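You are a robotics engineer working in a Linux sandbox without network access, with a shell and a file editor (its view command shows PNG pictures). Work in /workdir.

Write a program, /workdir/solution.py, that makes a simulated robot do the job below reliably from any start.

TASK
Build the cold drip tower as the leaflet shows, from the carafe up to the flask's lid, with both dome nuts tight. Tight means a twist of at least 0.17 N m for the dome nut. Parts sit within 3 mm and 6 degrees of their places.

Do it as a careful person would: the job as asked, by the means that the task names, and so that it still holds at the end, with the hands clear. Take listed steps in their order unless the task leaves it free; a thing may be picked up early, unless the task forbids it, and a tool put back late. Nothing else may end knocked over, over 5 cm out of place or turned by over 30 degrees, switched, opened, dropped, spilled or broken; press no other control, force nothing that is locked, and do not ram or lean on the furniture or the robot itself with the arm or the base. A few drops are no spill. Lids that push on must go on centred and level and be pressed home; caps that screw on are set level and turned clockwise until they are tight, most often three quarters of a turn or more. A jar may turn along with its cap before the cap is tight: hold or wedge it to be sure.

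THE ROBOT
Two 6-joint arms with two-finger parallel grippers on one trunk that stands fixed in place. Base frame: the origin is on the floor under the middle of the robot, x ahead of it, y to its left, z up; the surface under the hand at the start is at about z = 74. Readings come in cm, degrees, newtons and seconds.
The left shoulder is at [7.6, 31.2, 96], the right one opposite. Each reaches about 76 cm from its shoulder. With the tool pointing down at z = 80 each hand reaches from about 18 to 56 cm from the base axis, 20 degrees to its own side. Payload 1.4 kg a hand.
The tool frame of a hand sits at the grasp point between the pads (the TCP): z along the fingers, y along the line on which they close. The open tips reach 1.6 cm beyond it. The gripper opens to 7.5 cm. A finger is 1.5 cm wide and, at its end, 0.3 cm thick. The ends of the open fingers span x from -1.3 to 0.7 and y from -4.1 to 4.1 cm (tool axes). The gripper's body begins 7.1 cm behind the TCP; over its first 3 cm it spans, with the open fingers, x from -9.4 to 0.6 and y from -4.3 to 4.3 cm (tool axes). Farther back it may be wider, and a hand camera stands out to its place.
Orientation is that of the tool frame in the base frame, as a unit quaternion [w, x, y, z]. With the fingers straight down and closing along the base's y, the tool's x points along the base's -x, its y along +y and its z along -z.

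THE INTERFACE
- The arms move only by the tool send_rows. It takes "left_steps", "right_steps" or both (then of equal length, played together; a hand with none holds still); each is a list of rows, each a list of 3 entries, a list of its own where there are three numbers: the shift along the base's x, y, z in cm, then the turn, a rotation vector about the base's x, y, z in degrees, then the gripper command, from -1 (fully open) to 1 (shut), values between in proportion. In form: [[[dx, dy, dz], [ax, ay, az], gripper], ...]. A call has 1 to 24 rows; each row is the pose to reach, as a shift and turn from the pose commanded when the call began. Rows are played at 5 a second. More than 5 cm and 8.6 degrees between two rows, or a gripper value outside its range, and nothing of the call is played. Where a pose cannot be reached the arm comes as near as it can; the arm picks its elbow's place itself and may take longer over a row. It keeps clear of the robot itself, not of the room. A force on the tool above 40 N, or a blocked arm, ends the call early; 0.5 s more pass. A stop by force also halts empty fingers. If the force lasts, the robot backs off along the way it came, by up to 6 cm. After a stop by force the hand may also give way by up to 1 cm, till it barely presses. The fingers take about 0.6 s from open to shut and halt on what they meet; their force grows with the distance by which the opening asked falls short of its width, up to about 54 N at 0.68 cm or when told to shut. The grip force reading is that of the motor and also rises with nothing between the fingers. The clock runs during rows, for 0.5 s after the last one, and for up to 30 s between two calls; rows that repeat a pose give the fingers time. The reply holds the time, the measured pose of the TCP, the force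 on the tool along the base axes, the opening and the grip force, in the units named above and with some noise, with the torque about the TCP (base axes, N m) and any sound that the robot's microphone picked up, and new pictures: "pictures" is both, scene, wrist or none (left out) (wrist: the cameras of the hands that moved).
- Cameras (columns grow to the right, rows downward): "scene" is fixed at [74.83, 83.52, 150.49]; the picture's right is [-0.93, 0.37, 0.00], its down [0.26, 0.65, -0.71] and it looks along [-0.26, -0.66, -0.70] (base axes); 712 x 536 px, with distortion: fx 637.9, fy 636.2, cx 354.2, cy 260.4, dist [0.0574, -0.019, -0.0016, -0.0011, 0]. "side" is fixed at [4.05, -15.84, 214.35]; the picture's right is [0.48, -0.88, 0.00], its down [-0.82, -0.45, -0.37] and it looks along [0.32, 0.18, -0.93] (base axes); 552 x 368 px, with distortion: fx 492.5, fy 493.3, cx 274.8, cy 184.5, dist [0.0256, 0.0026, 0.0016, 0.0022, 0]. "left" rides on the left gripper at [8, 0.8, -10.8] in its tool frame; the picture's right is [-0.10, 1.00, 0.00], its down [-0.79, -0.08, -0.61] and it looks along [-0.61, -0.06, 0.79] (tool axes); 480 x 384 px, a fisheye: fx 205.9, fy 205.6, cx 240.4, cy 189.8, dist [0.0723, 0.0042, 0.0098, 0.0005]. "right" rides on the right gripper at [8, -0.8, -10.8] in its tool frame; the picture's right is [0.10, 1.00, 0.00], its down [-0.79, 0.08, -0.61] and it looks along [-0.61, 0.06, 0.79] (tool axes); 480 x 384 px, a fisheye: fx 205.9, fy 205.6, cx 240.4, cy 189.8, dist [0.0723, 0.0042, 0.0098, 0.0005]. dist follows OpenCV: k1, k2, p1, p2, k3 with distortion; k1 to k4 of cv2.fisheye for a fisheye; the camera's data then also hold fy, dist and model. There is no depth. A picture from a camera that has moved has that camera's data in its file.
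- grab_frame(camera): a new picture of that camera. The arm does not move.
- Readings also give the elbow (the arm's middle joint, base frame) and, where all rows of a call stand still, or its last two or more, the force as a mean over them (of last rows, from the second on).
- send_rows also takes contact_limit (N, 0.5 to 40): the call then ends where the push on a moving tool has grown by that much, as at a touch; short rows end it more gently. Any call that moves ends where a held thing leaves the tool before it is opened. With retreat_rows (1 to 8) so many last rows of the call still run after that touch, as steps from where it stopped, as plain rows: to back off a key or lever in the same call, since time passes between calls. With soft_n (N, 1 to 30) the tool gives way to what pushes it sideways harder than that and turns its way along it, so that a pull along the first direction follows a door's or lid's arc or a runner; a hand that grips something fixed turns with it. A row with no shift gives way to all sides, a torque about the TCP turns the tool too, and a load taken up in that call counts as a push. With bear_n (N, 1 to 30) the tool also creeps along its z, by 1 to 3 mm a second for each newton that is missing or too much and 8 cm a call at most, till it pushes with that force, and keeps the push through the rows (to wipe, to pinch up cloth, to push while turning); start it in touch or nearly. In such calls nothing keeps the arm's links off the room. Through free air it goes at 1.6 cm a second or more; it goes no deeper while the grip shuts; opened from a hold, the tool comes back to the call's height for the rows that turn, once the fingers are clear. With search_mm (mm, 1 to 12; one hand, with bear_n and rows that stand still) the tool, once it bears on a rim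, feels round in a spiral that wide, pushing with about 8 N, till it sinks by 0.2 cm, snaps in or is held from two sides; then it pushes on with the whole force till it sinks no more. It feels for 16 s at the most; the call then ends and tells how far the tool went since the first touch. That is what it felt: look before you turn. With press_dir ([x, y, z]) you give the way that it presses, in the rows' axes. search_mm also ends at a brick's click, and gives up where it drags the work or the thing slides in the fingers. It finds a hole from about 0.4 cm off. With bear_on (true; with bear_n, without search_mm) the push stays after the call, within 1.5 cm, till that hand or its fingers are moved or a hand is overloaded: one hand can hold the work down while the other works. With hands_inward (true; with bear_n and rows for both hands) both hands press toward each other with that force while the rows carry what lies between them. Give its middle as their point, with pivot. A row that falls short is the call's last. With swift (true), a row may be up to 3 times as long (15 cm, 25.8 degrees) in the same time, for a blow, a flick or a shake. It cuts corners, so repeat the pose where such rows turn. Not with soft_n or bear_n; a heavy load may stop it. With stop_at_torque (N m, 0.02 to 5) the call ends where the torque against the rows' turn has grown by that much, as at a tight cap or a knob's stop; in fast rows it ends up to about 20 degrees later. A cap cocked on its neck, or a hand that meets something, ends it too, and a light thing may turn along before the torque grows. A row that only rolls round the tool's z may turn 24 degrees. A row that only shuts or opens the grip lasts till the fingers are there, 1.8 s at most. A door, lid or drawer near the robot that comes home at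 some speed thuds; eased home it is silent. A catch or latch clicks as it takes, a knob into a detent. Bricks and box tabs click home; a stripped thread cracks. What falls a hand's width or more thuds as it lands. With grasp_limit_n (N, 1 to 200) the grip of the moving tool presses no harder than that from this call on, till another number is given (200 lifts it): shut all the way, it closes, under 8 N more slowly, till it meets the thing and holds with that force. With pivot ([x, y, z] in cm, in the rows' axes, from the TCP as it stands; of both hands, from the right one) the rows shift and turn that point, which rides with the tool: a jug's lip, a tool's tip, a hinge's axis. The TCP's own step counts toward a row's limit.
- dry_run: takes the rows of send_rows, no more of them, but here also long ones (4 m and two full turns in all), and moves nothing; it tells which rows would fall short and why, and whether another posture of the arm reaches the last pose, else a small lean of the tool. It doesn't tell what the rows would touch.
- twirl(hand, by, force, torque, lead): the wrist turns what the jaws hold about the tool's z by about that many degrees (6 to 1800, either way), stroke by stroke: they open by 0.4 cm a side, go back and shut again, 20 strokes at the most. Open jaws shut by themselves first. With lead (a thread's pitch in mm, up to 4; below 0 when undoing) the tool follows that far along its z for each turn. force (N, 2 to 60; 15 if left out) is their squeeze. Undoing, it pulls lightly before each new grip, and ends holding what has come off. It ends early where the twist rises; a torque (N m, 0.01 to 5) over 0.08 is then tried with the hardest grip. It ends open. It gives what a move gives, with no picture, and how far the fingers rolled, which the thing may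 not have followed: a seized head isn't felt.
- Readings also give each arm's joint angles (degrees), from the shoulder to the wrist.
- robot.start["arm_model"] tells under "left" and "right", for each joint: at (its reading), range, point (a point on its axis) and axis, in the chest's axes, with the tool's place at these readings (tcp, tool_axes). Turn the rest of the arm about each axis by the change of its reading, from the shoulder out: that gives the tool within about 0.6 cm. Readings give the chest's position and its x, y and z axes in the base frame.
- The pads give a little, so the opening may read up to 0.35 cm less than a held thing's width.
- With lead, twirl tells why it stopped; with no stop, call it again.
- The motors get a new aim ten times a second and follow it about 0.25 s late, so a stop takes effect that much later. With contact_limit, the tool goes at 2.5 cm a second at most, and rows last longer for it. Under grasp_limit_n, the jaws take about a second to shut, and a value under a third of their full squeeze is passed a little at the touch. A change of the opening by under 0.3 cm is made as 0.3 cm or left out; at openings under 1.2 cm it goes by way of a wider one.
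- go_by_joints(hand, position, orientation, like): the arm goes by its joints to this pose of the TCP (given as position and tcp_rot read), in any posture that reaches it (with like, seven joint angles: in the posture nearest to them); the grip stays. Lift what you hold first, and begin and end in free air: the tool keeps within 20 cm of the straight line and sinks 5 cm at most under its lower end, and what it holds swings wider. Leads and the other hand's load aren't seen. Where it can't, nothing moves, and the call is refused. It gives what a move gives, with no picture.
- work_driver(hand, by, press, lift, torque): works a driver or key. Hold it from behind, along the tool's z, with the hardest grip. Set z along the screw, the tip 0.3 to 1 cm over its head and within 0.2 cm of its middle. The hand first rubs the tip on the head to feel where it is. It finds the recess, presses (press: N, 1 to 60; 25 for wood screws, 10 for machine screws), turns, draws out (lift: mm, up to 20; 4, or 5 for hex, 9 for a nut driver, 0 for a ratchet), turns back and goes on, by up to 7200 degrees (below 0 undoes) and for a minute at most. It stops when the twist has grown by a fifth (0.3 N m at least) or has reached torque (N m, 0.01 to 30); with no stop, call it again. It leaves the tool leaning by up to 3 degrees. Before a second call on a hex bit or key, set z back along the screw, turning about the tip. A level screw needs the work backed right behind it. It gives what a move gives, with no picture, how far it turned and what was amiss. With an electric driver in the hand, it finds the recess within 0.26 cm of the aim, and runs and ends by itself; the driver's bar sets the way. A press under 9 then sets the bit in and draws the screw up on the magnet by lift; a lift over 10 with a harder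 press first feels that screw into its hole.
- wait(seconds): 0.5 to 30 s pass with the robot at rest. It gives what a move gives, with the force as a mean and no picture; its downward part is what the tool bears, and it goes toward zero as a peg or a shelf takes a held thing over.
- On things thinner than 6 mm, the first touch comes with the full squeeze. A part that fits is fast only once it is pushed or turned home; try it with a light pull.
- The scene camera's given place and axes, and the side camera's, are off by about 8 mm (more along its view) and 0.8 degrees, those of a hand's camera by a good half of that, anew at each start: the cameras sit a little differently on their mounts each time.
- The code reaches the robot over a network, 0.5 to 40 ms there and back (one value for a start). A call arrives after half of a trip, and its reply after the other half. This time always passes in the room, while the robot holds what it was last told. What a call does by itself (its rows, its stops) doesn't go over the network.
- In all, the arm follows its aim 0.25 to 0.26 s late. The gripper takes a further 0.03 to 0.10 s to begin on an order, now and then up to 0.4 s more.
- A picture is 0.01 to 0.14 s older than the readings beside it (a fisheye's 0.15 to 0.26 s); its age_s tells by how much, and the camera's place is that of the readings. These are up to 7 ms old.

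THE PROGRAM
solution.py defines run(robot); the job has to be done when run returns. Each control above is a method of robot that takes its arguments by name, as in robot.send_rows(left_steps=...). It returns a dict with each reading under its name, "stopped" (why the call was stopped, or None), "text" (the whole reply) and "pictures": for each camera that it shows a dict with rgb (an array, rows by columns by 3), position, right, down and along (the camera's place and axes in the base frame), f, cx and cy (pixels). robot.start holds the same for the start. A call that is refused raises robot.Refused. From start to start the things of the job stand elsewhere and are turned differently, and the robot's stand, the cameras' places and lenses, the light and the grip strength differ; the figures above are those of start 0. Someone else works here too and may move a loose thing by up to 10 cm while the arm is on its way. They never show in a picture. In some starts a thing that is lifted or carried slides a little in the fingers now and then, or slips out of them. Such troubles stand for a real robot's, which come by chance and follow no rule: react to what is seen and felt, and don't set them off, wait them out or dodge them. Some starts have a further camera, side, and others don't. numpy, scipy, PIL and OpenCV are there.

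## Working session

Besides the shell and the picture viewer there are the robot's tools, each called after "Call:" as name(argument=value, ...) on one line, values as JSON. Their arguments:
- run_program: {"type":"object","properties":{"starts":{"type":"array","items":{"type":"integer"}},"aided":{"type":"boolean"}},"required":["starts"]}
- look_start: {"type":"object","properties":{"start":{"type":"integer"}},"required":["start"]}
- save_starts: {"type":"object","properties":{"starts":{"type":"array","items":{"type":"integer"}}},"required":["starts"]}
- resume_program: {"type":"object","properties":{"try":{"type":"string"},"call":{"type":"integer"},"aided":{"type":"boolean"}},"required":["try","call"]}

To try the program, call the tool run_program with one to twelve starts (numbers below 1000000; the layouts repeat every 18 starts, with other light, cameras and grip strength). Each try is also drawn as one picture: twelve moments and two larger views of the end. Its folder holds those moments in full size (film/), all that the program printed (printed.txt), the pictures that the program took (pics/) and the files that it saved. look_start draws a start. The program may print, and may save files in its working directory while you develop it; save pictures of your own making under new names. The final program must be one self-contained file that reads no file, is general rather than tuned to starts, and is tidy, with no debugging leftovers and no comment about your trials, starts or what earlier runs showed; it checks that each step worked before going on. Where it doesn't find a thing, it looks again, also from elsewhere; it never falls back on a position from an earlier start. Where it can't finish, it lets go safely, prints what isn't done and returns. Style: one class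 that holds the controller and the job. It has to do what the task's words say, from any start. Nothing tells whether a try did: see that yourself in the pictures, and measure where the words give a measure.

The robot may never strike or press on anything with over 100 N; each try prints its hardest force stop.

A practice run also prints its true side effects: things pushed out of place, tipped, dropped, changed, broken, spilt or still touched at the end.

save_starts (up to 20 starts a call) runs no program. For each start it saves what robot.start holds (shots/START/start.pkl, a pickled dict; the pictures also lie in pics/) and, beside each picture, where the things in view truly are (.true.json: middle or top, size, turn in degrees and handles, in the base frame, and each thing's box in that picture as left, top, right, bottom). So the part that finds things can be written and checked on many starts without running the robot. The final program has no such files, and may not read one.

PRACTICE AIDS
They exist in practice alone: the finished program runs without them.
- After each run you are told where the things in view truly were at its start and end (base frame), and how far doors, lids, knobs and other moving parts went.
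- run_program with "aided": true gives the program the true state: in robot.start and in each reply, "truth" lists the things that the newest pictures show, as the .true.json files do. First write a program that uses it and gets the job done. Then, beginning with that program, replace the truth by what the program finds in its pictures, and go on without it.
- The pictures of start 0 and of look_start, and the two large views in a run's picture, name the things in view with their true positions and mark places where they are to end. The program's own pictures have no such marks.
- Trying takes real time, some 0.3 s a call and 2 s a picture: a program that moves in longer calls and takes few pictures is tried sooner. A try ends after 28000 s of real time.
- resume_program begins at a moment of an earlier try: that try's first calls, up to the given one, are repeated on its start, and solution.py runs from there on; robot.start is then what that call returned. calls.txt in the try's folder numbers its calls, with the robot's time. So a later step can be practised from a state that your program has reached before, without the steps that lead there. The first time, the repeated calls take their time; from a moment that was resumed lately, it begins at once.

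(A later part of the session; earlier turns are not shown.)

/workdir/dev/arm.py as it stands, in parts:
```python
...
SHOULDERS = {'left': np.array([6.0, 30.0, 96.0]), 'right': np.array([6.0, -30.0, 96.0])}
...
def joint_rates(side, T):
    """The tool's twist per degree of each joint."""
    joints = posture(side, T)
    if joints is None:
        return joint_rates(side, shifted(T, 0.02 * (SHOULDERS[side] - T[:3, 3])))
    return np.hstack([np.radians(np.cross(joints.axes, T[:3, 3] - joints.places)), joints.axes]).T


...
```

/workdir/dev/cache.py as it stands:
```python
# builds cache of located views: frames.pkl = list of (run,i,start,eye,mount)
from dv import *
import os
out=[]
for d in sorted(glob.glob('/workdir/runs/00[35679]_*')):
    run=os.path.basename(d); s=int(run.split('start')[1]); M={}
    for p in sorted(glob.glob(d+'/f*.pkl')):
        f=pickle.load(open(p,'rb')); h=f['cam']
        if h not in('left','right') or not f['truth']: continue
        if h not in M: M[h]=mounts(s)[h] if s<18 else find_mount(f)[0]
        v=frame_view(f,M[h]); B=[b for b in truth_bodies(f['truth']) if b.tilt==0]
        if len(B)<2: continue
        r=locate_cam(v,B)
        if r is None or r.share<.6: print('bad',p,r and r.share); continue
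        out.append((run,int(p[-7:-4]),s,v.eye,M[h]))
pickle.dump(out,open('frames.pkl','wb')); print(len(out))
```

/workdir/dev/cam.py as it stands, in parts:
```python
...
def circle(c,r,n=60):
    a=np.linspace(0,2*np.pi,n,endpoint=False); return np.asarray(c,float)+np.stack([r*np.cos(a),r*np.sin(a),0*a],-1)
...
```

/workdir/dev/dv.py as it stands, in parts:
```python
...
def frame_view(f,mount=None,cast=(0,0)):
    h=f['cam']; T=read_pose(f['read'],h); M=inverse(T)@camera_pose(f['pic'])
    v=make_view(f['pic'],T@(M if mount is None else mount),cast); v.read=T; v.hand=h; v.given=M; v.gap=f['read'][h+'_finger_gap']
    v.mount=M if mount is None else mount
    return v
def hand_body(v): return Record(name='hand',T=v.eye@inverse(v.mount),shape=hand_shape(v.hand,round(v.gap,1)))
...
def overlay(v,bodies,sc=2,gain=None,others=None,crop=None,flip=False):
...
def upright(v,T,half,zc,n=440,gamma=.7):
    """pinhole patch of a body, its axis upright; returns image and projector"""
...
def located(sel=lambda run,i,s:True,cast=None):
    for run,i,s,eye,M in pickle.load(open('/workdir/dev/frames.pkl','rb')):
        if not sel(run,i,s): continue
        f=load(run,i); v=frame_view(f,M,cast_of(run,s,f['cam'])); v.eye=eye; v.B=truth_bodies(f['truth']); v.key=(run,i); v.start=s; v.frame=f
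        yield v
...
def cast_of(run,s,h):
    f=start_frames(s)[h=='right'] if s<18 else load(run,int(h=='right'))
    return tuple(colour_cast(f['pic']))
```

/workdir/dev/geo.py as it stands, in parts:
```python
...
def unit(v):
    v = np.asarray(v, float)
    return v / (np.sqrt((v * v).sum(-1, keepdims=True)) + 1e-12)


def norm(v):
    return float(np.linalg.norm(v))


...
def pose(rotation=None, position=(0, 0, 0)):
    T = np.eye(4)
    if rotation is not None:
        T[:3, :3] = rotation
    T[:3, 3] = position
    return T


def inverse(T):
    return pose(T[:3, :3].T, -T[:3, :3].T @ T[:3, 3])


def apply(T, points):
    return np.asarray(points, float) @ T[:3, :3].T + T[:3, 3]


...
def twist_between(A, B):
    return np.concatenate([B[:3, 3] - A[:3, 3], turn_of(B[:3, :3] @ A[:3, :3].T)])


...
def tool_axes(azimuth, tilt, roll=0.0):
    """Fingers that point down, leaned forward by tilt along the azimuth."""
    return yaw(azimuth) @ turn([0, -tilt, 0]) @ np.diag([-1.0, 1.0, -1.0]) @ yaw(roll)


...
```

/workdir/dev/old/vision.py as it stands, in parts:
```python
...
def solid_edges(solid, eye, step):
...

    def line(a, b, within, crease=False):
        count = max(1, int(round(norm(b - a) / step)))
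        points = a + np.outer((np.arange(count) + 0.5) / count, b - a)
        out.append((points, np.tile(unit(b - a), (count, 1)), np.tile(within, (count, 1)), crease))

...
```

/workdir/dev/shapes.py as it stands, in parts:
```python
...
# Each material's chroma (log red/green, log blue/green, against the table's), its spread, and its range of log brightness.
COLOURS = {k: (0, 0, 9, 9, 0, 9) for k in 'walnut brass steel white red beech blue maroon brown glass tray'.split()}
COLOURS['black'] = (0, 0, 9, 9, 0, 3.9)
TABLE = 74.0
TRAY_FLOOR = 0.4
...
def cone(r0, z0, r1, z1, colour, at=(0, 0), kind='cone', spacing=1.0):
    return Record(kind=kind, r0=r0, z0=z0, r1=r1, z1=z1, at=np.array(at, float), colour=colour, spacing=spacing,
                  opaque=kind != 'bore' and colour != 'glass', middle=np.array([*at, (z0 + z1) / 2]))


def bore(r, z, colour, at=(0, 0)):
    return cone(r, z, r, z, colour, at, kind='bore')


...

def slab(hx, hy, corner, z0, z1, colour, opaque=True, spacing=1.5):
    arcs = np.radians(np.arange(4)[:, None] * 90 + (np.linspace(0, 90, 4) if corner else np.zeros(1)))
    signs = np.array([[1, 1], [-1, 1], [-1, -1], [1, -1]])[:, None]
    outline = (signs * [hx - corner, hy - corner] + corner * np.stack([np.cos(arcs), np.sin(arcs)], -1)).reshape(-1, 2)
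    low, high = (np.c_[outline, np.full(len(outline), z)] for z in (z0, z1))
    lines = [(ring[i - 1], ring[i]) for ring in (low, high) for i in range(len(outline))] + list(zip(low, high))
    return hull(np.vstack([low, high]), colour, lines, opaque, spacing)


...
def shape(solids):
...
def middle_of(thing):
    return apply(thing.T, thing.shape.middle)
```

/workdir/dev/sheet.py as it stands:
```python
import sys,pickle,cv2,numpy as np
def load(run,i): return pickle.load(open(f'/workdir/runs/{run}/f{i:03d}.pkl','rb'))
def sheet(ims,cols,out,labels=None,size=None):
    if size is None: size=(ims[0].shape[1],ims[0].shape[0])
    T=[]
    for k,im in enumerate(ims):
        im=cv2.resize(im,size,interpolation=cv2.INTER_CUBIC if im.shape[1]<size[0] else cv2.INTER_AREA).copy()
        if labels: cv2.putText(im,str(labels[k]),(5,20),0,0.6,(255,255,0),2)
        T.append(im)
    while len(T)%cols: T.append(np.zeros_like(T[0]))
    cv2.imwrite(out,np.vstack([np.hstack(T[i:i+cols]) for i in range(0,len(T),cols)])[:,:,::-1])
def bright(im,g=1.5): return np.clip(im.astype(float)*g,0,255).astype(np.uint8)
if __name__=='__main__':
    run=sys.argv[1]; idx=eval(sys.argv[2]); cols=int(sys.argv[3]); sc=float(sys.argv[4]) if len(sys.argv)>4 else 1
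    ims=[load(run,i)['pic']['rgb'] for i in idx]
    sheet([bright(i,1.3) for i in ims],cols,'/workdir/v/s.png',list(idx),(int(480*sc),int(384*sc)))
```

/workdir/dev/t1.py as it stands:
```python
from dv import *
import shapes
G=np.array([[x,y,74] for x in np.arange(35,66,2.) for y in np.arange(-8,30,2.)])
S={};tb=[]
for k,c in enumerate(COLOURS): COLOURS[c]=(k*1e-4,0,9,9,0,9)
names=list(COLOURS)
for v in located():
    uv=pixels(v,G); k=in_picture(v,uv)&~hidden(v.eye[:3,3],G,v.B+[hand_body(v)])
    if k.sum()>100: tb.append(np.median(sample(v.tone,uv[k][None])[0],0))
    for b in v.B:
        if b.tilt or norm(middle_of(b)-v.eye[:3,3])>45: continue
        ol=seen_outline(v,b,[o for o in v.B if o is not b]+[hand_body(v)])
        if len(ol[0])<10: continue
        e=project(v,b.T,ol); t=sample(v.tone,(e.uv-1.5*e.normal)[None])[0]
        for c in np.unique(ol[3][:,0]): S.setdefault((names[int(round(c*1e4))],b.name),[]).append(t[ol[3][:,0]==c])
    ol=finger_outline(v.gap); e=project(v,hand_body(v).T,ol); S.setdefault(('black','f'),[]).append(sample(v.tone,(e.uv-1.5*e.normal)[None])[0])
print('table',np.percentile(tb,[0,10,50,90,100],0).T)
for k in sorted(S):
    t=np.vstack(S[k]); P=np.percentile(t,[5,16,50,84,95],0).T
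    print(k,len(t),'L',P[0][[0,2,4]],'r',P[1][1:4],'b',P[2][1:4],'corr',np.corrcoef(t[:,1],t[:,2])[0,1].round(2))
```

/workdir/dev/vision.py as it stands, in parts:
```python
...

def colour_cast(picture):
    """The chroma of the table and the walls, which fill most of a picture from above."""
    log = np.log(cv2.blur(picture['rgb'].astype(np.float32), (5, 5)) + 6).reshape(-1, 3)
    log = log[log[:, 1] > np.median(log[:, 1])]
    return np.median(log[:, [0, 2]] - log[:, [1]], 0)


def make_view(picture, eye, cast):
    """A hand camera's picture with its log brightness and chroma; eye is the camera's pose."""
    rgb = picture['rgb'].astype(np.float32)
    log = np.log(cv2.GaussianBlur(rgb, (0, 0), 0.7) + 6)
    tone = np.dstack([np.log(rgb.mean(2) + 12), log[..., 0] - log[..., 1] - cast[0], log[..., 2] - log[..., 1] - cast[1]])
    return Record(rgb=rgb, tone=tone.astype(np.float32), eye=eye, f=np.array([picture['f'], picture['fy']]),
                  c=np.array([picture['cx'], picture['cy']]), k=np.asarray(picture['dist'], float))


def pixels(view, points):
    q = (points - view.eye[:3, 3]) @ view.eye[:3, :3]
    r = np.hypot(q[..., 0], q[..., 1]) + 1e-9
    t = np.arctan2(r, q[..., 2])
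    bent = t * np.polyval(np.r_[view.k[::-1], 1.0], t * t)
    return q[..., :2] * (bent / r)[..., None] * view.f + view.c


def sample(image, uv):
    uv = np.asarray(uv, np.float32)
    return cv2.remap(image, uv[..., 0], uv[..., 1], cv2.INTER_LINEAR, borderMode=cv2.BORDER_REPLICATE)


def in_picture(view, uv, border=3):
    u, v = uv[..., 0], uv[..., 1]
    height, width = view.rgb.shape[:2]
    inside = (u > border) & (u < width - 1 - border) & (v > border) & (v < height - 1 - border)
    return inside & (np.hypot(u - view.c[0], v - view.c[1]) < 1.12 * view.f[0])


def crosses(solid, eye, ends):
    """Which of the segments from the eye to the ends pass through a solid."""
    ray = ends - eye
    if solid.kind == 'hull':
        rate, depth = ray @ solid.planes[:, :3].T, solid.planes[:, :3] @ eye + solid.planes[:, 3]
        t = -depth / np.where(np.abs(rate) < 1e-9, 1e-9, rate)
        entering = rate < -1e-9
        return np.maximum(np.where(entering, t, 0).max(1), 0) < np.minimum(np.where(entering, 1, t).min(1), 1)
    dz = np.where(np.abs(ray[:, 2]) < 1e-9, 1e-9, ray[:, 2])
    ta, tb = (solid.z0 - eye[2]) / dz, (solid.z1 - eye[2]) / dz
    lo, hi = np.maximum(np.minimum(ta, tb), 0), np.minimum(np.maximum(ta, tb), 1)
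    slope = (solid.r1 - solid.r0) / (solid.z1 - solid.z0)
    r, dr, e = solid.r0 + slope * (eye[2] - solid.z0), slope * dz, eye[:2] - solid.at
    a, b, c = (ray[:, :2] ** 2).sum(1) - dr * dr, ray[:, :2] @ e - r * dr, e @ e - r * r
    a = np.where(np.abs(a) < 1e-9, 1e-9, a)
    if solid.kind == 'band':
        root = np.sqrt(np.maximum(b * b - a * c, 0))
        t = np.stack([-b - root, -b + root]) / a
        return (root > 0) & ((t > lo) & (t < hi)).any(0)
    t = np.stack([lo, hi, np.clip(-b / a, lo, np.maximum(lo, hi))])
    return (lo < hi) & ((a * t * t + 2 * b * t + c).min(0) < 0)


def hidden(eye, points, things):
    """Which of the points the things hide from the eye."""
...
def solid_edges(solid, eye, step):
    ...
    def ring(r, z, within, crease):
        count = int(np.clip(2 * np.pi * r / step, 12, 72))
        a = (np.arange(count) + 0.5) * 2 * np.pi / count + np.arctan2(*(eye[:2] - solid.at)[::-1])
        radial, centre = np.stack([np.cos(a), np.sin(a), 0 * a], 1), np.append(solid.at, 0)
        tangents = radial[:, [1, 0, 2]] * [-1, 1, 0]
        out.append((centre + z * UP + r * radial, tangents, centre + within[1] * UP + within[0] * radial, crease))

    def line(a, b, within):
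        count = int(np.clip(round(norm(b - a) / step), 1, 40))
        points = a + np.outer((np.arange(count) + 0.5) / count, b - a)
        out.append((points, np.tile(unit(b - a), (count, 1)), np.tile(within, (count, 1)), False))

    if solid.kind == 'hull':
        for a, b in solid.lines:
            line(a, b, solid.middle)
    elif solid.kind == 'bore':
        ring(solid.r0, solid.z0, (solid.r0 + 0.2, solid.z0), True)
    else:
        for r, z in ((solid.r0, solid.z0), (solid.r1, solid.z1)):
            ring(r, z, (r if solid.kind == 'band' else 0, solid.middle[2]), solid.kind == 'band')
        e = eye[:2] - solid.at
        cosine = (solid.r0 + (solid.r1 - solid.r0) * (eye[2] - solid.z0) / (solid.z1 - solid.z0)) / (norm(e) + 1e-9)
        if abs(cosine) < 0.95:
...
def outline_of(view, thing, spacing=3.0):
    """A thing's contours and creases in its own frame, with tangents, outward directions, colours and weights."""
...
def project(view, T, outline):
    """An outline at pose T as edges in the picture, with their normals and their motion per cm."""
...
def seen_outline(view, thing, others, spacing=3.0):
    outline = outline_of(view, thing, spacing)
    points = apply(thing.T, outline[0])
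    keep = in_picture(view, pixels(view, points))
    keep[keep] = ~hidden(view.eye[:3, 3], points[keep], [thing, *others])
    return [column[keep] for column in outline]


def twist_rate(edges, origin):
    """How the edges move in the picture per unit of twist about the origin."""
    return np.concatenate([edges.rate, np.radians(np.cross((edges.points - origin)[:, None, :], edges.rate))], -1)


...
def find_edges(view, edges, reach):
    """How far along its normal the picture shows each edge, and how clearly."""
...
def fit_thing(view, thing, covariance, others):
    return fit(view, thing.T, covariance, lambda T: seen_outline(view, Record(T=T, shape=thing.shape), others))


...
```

```bash
cd /workdir/dev && python3 - <<'EOF'
s=open('vision.py').read()
a=s.index('def colour_cast'); b=s.index('def make_view')
s=s[:a]+s[b:]
s=s.replace('''def crosses(solid''','''def table_chroma(view):
    """The chroma of the bare table, which is the brighter part of the area ahead."""
    uv = pixels(view, np.array(list(itertools.product(range(32, 72, 2), range(-16, 36, 2), [TABLE]))))
    tone = sample(view.tone, uv[in_picture(view, uv)][None])[0]
    return np.median(tone[tone[:, 0] > np.median(tone[:, 0]), 1:], 0)


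def crosses(solid''')
open('vision.py','w').write(s)
s=open('dv.py').read()
s=s.replace("return tuple(colour_cast(f['pic']))","return tuple(table_chroma(frame_view(f)))")
open('dv.py','w').write(s)
EOF
python3 t1.py
```

```text
table [[ 4.58  4.71  4.83  4.94  5.03]
 [-0.01 -0.    0.    0.01  0.01]
 [-0.03 -0.01 -0.    0.01  0.02]]
('beech', 'lid') 2665 L [3.46 4.74 5.01] r [0.03 0.05 0.07] b [-0.12 -0.07 -0.03] corr -0.62
('black', 'f') 10856 L [2.86 3.33 3.73] r [-0.05  0.    0.06] b [-0.13 -0.02  0.07] corr -0.65
('blue', 'flask') 3159 L [3.56 4.11 4.81] r [-0.33 -0.14 -0.05] b [0.1  0.27 0.54] corr -0.92
('brass', 'base') 3414 L [3.56 3.99 4.39] r [0.13 0.23 0.36] b [-0.74 -0.56 -0.28] corr -0.58
('brass', 'nut') 2003 L [3.52 3.89 4.22] r [-0.03  0.06  0.12] b [-0.63 -0.49 -0.32] corr -0.81
('brass', 'spacer') 4683 L [3.56 3.94 4.4 ] r [-0.09  0.    0.15] b [-0.57 -0.38 -0.19] corr -0.83
('brass', 'valve') 3138 L [3.45 4.33 5.01] r [0.02 0.08 0.14] b [-0.62 -0.45 -0.31] corr -0.64
('brown', 'carafe') 2014 L [3.36 3.94 4.75] r [-0.05  0.01  0.18] b [-0.16 -0.    0.06] corr -0.92
('glass', 'beaker') 2556 L [4.17 4.51 4.79] r [-0.25 -0.23 -0.06] b [0.05 0.19 0.2 ] corr -0.84
('glass', 'carafe') 2937 L [4.2  4.48 4.78] r [-0.23 -0.1  -0.03] b [0.01 0.1  0.18] corr -0.95
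('glass', 'flask') 3071 L [3.49 4.53 4.79] r [-0.25 -0.14 -0.05] b [0.04 0.13 0.2 ] corr -0.68
('maroon', 'beaker') 3217 L [3.56 4.09 4.71] r [-0.02  0.08  0.46] b [-0.    0.08  0.15] corr -0.57
('red', 'seal') 1674 L [2.9  4.28 4.62] r [0.4  0.51 0.66] b [-0.04  0.04  0.1 ] corr -0.76
('steel', 'base') 2976 L [3.9  4.22 4.77] r [-0.08 -0.04  0.02] b [-0.03  0.08  0.16] corr -0.92
('steel', 'dish') 3438 L [3.96 4.76 5.34] r [-0.2  -0.14 -0.12] b [0.2  0.24 0.27] corr 0.1
('steel', 'filter') 2567 L [3.91 4.89 5.3 ] r [-0.17 -0.13 -0.12] b [0.16 0.2  0.21] corr 0.0
('walnut', 'base') 3413 L [3.27 4.18 4.5 ] r [0.09 0.15 0.2 ] b [-0.14 -0.08 -0.03] corr -0.34
('walnut', 'shelf') 4301 L [3.28 4.08 4.48] r [0.07 0.14 0.2 ] b [-0.07 -0.01  0.05] corr -0.65
('white', 'collar') 2739 L [3.94 5.01 5.31] r [-0.18 -0.14 -0.12] b [0.17 0.2  0.22] corr -0.09
```

```bash
cd /workdir/dev && python3 - <<'EOF'
s=open('shapes.py').read()
a=s.index("COLOURS = {k"); b=s.index("TABLE = 74.0")
s=s[:a]+'''COLOURS = dict(
    walnut=(0.15, -0.04, 0.07, 0.09, 3.2, 4.6), brass=(0.1, -0.5, 0.16, 0.2, 3.4, 5.2), steel=(-0.06, 0.1, 0.08, 0.11, 3.7, 5.5),
    white=(-0.14, 0.21, 0.05, 0.06, 4.0, 5.6), red=(0.55, 0.04, 0.17, 0.1, 3.2, 4.8), beech=(0.05, -0.07, 0.05, 0.07, 4.1, 5.2),
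    blue=(-0.27, 0.43, 0.13, 0.2, 3.3, 4.5), maroon=(0.33, 0.06, 0.2, 0.11, 3.3, 4.5), brown=(0.11, -0.08, 0.12, 0.12, 3.1, 4.3),
    glass=(-0.12, 0.1, 0.2, 0.2, 3.6, 5.4), tray=(-0.25, 0.2, 0.06, 0.07, 3.7, 4.9), black=(0, 0, 0.2, 0.25, 0, 3.8))
'''+s[b:]
open('shapes.py','w').write(s)
EOF
python3 cache.py; cat > errmodel.py <<'EOF'
from dv import *
from arm import *
from scipy.optimize import minimize
D={}
for v in located():
    if sum(not b.tilt for b in v.B)<4: continue
    D.setdefault((v.start,v.hand),[]).append((v.read,twist_between(v.read,v.eye@inverse(v.mount))))
def ref(h): return pose(tool_axes(0,30),SHOULDERS[h]*[1,.6,0]+[36,0,88])
pre={k:(np.array([joint_rates(k[1],T) for T,_ in d]),joint_rates(k[1],ref(k[1])),np.concatenate([e for _,e in d])) for k,d in D.items()}
print({k:len(d) for k,d in D.items()})
def nll(p,show=False):
    sj=np.exp(p[:6]); c=p[6:12]; ss=np.exp(p[12:15]); sr=np.exp(p[15:17]); so=np.exp(p[17]); tot=0
    for k,(J,J0,y) in pre.items():
        J=J.copy(); J[:,:3]=(J[:,:3]-J0[:3])*c
        A=np.hstack([J.reshape(-1,6)*sj,np.tile(np.eye(6)*np.r_[ss,so,so,so],(len(J),1))])
        C=A@A.T+np.diag(np.tile(np.repeat(sr,3)**2,len(J)))
        a=np.linalg.solve(C,y); tot+=.5*y@a+.5*np.linalg.slogdet(C)[1]
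        if show: x=A.T@a; print(k,x[:6]*sj,x[6:9]*ss,x[9:]*so)
    return tot
p0=np.r_[np.zeros(6),np.ones(6),np.log([.4,.4,.4,.12,.3,.2])]
r=minimize(nll,p0,method='L-BFGS-B'); p=r.x; print(r.fun,np.exp(p[:6]),p[6:12],np.exp(p[12:]))
r=minimize(lambda q:nll(np.r_[q[:6],np.ones(6),q[12:]]),p0,method='L-BFGS-B'); p=r.x; print(r.fun,np.exp(p[:6]),p[6:12],np.exp(p[12:])); nll(p,True)
EOF
python3 errmodel.py
```

```text
bad /workdir/runs/003_start0/f021.pkl 0.5438058050755452
bad /workdir/runs/003_start0/f022.pkl 0.4832270793442726
bad /workdir/runs/005_start6/f001.pkl 0.5917567123974681
bad /workdir/runs/005_start6/f003.pkl 0.4905759615485813
bad /workdir/runs/005_start6/f007.pkl 0.4253873945021536
bad /workdir/runs/005_start6/f008.pkl 0.5970318228546988
bad /workdir/runs/005_start6/f010.pkl 0.5874589205854975
bad /workdir/runs/005_start6/f013.pkl 0.5334923906501274
bad /workdir/runs/005_start6/f022.pkl 0.20011474327422973
bad /workdir/runs/006_start0/f005.pkl 0.42837800187475034
109
{(0, 'left'): 15, (0, 'right'): 14, (6, 'left'): 17, (6, 'right'): 9, (18, 'left'): 3, (18, 'right'): 3, (19, 'left'): 3, (19, 'right'): 3, (20, 'left'): 3, (20, 'right'): 3, (21, 'left'): 3, (21, 'right'): 3, (22, 'left'): 3, (22, 'right'): 3, (23, 'left'): 3, (23, 'right'): 3, (24, 'left'): 3, (24, 'right'): 3, (25, 'left'): 3, (25, 'right'): 3, (26, 'left'): 3, (26, 'right'): 3}
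-363.9332305136737 [0.23 0.02 0.56 2.22 1.45 2.64] [ 1.63 12.65  0.36  0.61  0.81  0.25] [0.13 0.26 0.37 0.13 0.42 0.6 ]
-343.3604201046341 [0.45 0.26 0.   1.92 1.41 2.52] [1. 1. 1. 1. 1. 1.] [0.13 0.28 0.42 0.13 0.44 0.72]
(0, 'left') [-0.9  -0.12 -0.   -1.96  2.02  3.99] [-0.13 -0.22  0.65] [-0.92 -1.24  0.54]
(0, 'right') [ 0.84 -0.03 -0.    0.53 -2.19 -0.84] [-0.05 -0.07  0.14] [-0.27 -0.83  0.04]
(6, 'left') [-0.42 -0.17 -0.   -1.72  1.09  2.03] [-0.27 -0.29  0.69] [-0.09 -0.73 -0.16]
(6, 'right') [ 0.07 -0.05  0.   -1.37 -0.22 -3.35] [-0.19  0.08  0.35] [-0.32 -0.42  0.33]
(18, 'left') [ 0.03 -0.16 -0.   -2.33  0.87  4.37] [-0.1  -0.33  0.57] [-0.34 -0.84 -0.32]
(18, 'right') [ 0.2  -0.03  0.   -0.13 -2.54 -1.63] [ 0.02 -0.    0.2 ] [-0.4  -0.55  0.14]
(19, 'left') [ 0.34 -0.16 -0.   -0.52 -1.43  2.14] [-0.05 -0.13  0.17] [-0.64 -0.18 -0.28]
(19, 'right') [-0.04 -0.07 -0.   -0.6   0.48 -1.  ] [-0.08  0.08  0.21] [ 0.27 -0.22  0.21]
(20, 'left') [ 0.09  0.06  0.    1.33 -0.02 -3.04] [ 0.01  0.08 -0.13] [-0.11 -0.06  0.2 ]
(20, 'right') [ 0.09 -0.05 -0.    0.76 -1.07  2.07] [ 0.01 -0.14  0.06] [-0.09 -0.19 -0.17]
(21, 'left') [-0.02 -0.15 -0.   -0.9   0.62  1.48] [-0.04 -0.01  0.41] [ 0.19 -0.34 -0.03]
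(21, 'right') [ 0.04 -0.19 -0.    1.42  0.47 -1.33] [-0.1  -0.07 -0.1 ] [ 0.21 -0.06  0.23]
(22, 'left') [-0.15  0.01  0.    4.71  1.02 -0.6 ] [ 0.03  0.8  -0.85] [ 0.36  0.67 -0.13]
(22, 'right') [-0.09 -0.02  0.   -1.38 -0.67  1.71] [-0.01  0.3   0.31] [ 0.13 -0.39 -0.2 ]
(23, 'left') [-0.37  0.16  0.    1.02  2.35  2.57] [0.08 0.25 0.07] [ 0.31 -0.44 -0.04]
(23, 'right') [ 0.17 -0.05 -0.    2.07  0.25 -1.29] [-0.09 -0.31 -0.26] [-0.19  0.18  0.14]
(24, 'left') [-0.15 -0.34 -0.   -1.93  1.02  2.4 ] [-0.05 -0.15  0.7 ] [ 0.41 -0.53 -0.12]
(24, 'right') [ 0.17 -0.18 -0.   -1.29 -0.1  -3.62] [-0.14  0.17  0.36] [-0.12 -0.34  0.32]
(25, 'left') [ 0.02 -0.15 -0.    3.07  1.13  2.13] [-0.11  0.22 -0.25] [-1.53  0.54 -0.25]
(25, 'right') [-0.03 -0.34 -0.   -1.71  1.23 -2.22] [-0.13  0.3   0.5 ] [ 0.05 -0.25  0.36]
(26, 'left') [ 0.09  0.01 -0.    2.59 -1.11 -3.01] [-0.06  0.33 -0.3 ] [-0.61  0.35  0.07]
(26, 'right') [ 0.19 -0.1  -0.   -0.07 -1.77 -1.61] [-0.04  0.05  0.22] [-0.44 -0.24  0.14]
```

```bash
cd /workdir/dev && sed -i "s/v=frame_view(f,M\[h\]);/v=frame_view(f,M[h],cast_of(run,s,h));/" cache.py && python3 cache.py
```

```text
bad /workdir/runs/006_start0/f005.pkl 0.48709991280316506
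118
```

```bash
cd /workdir/dev && cat > t1.py <<'EOF'
from dv import *
C=[]
for v in located():
    for b in v.B:
        if b.name=='base':
            for nm,p,half in (('recess',[0,0,2],5),('tip',[7.8,0,26.5],2.5),('tip',[-7.8,0,26.5],2.5),('sleeve',[7.8,0,13],2.5),('sleeve',[-7.8,0,13],2.5),('corner',[11,6.5,1],3),('corner',[-11,6.5,1],3),('corner',[11,-6.5,1],3),('corner',[-11,-6.5,1],3)):
                w=apply(b.T,p)[None]
                if in_picture(v,pixels(v,w),25)[0] and not hidden(v.eye[:3,3],w,[hand_body(v)])[0]: C.append((nm,norm(w-v.eye[:3,3]),v,b,p,half))
ims=[];lab=[]
for nm,n in (('recess',2),('tip',2),('sleeve',2),('corner',2)):
    for c in sorted([c for c in C if c[0]==nm],key=lambda c:c[1])[:n]:
        _,d,v,b,p,half=c
        im,to=upright(v,b.T@pose(None,p),half,0,400)
        e=project(v,b.T,seen_outline(v,b,[hand_body(v)]))
        for q in to(e.points): cv2.circle(im,tuple(int(a) for a in np.round(q*16).clip(-1e5,1e5)),22,(0,255,0),-1,cv2.LINE_AA,4)
        ims.append(im); lab.append(f'{v.key[0][:3]}/{v.key[1]} {d:.0f}')
sheet(ims,4,'/workdir/v/s.png',lab)
EOF
python3 t1.py
```

```text
(no output)
```

View /workdir/v/s.png

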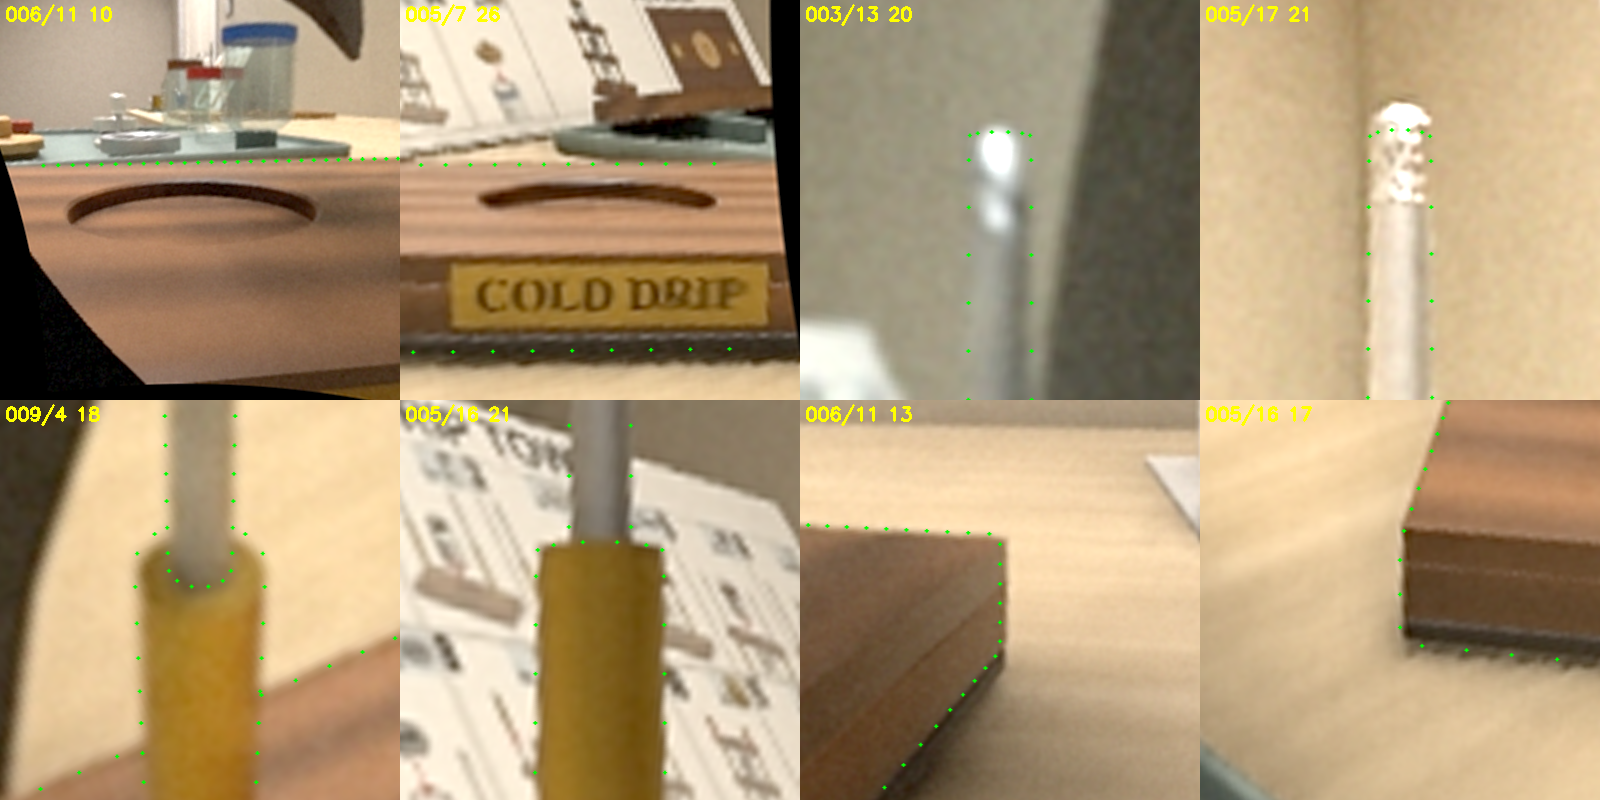

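```bash
cd /workdir/dev && python3 - <<'EOF'
s=open('shapes.py').read()
s=s.replace('''def slab(hx, hy, corner, z0, z1, colour, opaque=True, spacing=1.5):''','''def slab(hx, hy, corner, z0, z1, colour, opaque=True, spacing=1.5, shadowed=False):
    """A plate with rounded corners; the lower edges of a shadowed one are of no use in a picture."""''')
s=s.replace('''    lines = [(ring[i - 1], ring[i]) for ring in (low, high) for i in range(len(outline))] + list(zip(low, high))
''','''    lines = [(high[i - 1], high[i], True) for i in range(len(outline))] + [(a, b, False) for a, b in zip(low, high)]
    lines += [(low[i - 1], low[i], False) for i in range(len(outline)) if not shadowed]
''')
open('shapes.py','w').write(s)
s=open('vision.py').read()
s=s.replace("def line(a, b, within):","def line(a, b, within, crease=False):").replace("np.tile(within, (count, 1)), False))","np.tile(within, (count, 1)), crease))")
s=s.replace('''        for a, b in solid.lines:
            line(a, b, solid.middle)''','''        for a, b, upper in solid.lines:
            line(a, b, np.append(solid.middle[:2], a[2] - 0.01) if upper else solid.middle, upper and eye[2] > a[2] + 2)''')
open('vision.py','w').write(s)
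EOF
cat > fitshape.py <<'EOF'
from dv import *
from scipy.spatial import cKDTree
def fit_shape(make,p0,items,sig=(.1,.1,.06,.4,.4,.4),psig=.3,iters=4,show=True):
    """items: list of (view, T, others[, cov]); returns params"""
    keys=list(p0); p=np.array([p0[k] for k in keys],float); n=len(p); P0=p.copy()
    mk=lambda q:make(Record(**dict(zip(keys,q))))
    for it in range(iters):
        S=mk(p); Sd=[mk(p+.02*np.eye(n)[j]) for j in range(n)]
        A=np.eye(n)/psig**2; b=(P0-p)/psig**2; sh=[]; out=[]
        for v,T,others,*c in items:
            C=c[0] if c else np.diag(np.array(sig)**2)
            r=fit_thing(v,Record(T=T,shape=S),C,others)
            if r is None or r.share<.45: continue
            sh.append(r.share); out.append((v,r.T,others))
            e=project(v,r.T,seen_outline(v,Record(T=r.T,shape=S),others)); o,cl=find_edges(v,e,2 if it<2 else 1.5)
            w=cl*np.sqrt(e.weights)/(1+(o/(1.2 if it<2 else .7))**2)**2/.5**2
            J=np.zeros((len(o),n))
            for j in range(n):
                d=project(v,r.T,outline_of(v,Record(T=r.T,shape=Sd[j]),3.))
                dist,k=cKDTree(np.c_[d.points,d.normal*.3]).query(np.c_[e.points,e.normal*.3])
                J[:,j]=np.where(dist<.6,((d.uv[k]-e.uv)*unit(e.normal+d.normal[k])).sum(1)/.02,0)
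            G=np.c_[np.einsum('ni,nij->nj',e.normal,twist_rate(e,r.T[:3,3])),np.ones(len(o))]
            pr=np.zeros((7,7)); pr[:6,:6]=np.linalg.inv(C); pr[6,6]=1/.15**2
            GG=(G.T*w)@G+pr; GJ=(G.T*w)@J; g=(G.T*w)@o-pr@np.r_[twist_between(T,r.T),0]
            A+=(J.T*w)@J-GJ.T@np.linalg.solve(GG,GJ); b+=(J.T*w)@o-GJ.T@np.linalg.solve(GG,g)
        p=p+np.linalg.solve(A,b)
    if show: print(len(sh),'share %.2f'%np.mean(sh),' '.join(f'{k}={x:.3f}({s*1000:.0f})' for k,x,s in zip(keys,p,np.sqrt(np.diag(np.linalg.inv(A))))))
    return p,out
EOF
cat > t1.py <<'EOF'
from fitshape import *
V=list(located())
def items(name,dmax):
    return [(v,b.T,[o for o in v.B if o is not b]+[hand_body(v)]) for v in V for b in v.B if b.name==name and not b.tilt and norm(middle_of(b)-v.eye[:3,3])<dmax]
fit_shape(lambda p:shape([slab(p.hx,p.hy,0,.3,p.top,'walnut',spacing=2,shadowed=True),bore(p.rr,p.top,'walnut')]+[s for at in ((-p.span,0),(p.span,0)) for s in (cone(p.rs,p.top,p.rs,p.st,'brass',at,spacing=2),cone(p.r,p.st,p.r,p.rt-.25,'steel',at,spacing=2),cone(p.r,p.rt-.25,.2,p.rt,'steel',at,spacing=2))]),
  dict(hx=11,hy=6.5,top=2,rr=3.1,span=7.8,rs=.8,st=13.6,r=.39,rt=27.6),items('base',42))
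fit_shape(lambda p:shape([slab(p.hx,p.hy,p.c,0,p.top,'walnut'),bore(p.rr,p.top,'walnut')]+[bore(p.r,p.top,'walnut',at) for at in ((-p.span,0),(p.span,0))]),dict(hx=9.5,hy=2.9,c=1.2,top=1.2,rr=2.1,r=.5,span=7.8),items('shelf',32))
for nm,off in (('filter',[0,0,0]),('valve',[0,0,0])):
    it=[]
    for v in V:
        if v.key[0][:3]!='009' or v.key[1]<2 or (v.hand=='left')!=(nm=='filter') or v.start in(18,22): continue
        b=[b for b in v.B if b.name==nm][0]
        T=b.T@pose(None,[0,0,-.4]) 
        if nm=='valve':
            s=[x for x in v.B if x.name=='shelf' and not x.tilt][0]; T=pose(b.T[:3,:3],(b.T[:3,3]*.5+s.T[:3,3]*.5)*[1,1,0]+[0,0,74])
        it.append((v,T,v.B+[hand_body(v)],np.diag([1.5,1.5,.05,.2,.2,1])**2))
    p,out=fit_shape(lambda p:shape([slab(p.hx,p.hy,p.c,0,p.top,'tray',opaque=False,spacing=3,shadowed=True)]),dict(hx=15.15,hy=13.55,c=1.5,top=.8),it,psig=1,iters=5)
    sheet([overlay(v,[Record(T=T,shape=shape([slab(*p[:3],0,p[3],'tray',opaque=False,spacing=3,shadowed=True)]))],1.5,others=o,flip=True) for v,T,o in out[:2]] or [V[0].rgb.astype(np.uint8)],2,f'/workdir/v/{nm}.png')
cv2.imwrite('/workdir/v/s.png',np.vstack([cv2.imread(f'/workdir/v/{n}.png') for n in('filter','valve')]))
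EOF
time python3 t1.py
```

```text
71 share 0.89 hx=10.985(7) hy=6.508(5) top=2.152(10) rr=2.966(5) span=7.795(5) rs=0.769(3) st=13.477(10) r=0.373(2) rt=27.638(13)
22 share 0.93 hx=9.490(9) hy=2.877(6) c=1.163(13) top=1.191(5) rr=2.101(5) r=0.502(6) span=7.781(8)
4 share 0.59 hx=14.994(201) hy=13.480(154) c=1.203(131) top=1.003(396)
11 share 0.54 hx=14.498(157) hy=12.967(107) c=1.266(80) top=1.972(294)
real	0m29.233s
user	0m55.450s
sys	0m1.085s
```

View /workdir/v/s.png

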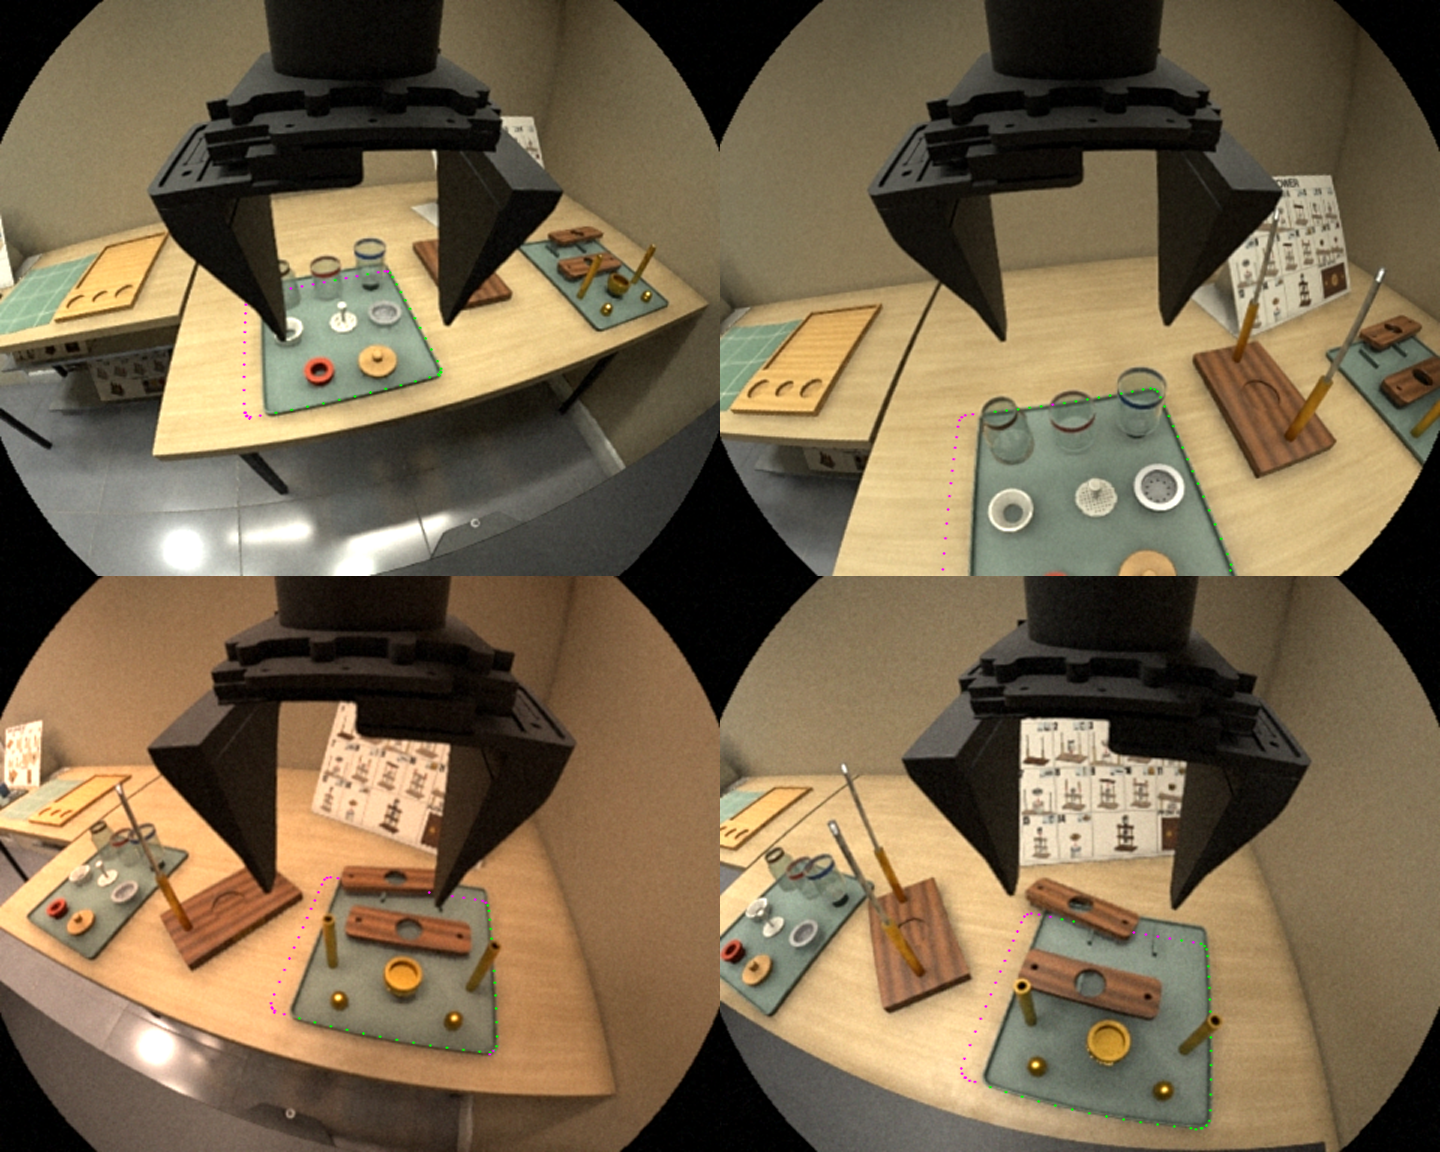

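```bash
cd /workdir/dev && python3 - <<'EOF'
s=open('t1.py').read()
a=s.index("fit_shape(lambda p:shape([slab(p.hx,p.hy,0,.3"); b=s.index("for nm,off")
s=s[:a]+s[b:]
s=s.replace("dict(hx=15.15,hy=13.55,c=1.5,top=.8)","dict(hx=13.55,hy=15.15,c=1.5,top=.8)").replace("V=list(located())","V=list(located(lambda r,i,s:r[:3]=='009'))")
s+='''
    '''.rstrip()+'''
for v,T,o in out: print(v.key,{b.name:apply(inverse(T),b.T[:3,3]).round(1).tolist() for b in v.B if b.name in('shelf','valve')})
'''
open('t1.py','w').write(s)
EOF
time python3 t1.py
```

```text
6 share 0.81 hx=13.496(89) hy=15.052(97) c=1.284(86) top=0.859(218)
14 share 0.92 hx=13.497(13) hy=15.108(33) c=1.342(50) top=0.838(13)
('009_start19', 3) {'shelf': [-0.0, 1.4, 1.6], 'valve': [-0.0, -7.3, 0.4]}
('009_start19', 5) {'shelf': [0.0, 2.4, 1.6], 'valve': [0.1, -6.3, 0.4]}
('009_start20', 3) {'shelf': [-3.6, 0.7, 1.6], 'valve': [-0.1, -7.0, 0.4]}
('009_start20', 5) {'shelf': [-3.6, 0.5, 1.6], 'valve': [-0.0, -7.1, 0.4]}
('009_start21', 3) {'shelf': [-0.1, 1.4, 1.6], 'valve': [-0.1, -7.3, 0.4]}
('009_start21', 5) {'shelf': [-0.0, 1.7, 1.6], 'valve': [0.0, -7.0, 0.4]}
('009_start23', 3) {'shelf': [-0.0, 1.6, 1.6], 'valve': [-0.0, -7.1, 0.4]}
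('009_start23', 5) {'shelf': [-0.0, 4.6, 1.6], 'valve': [-0.0, -4.1, 0.4]}
('009_start24', 3) {'shelf': [0.0, 1.4, 1.6], 'valve': [0.1, -7.3, 0.4]}
('009_start24', 5) {'shelf': [0.1, 2.4, 1.6], 'valve': [0.1, -6.2, 0.4]}
('009_start25', 3) {'shelf': [-0.0, 1.4, 1.6], 'valve': [-0.1, -7.3, 0.4]}
('009_start25', 5) {'shelf': [-0.0, 1.7, 1.6], 'valve': [-0.1, -7.0, 0.4]}
('009_start26', 3) {'shelf': [-0.0, 1.7, 1.6], 'valve': [-0.1, -7.0, 0.4]}
('009_start26', 5) {'shelf': [0.0, 3.8, 1.6], 'valve': [-0.0, -4.9, 0.4]}
real	0m4.864s
user	0m8.765s
sys	0m0.151s
```

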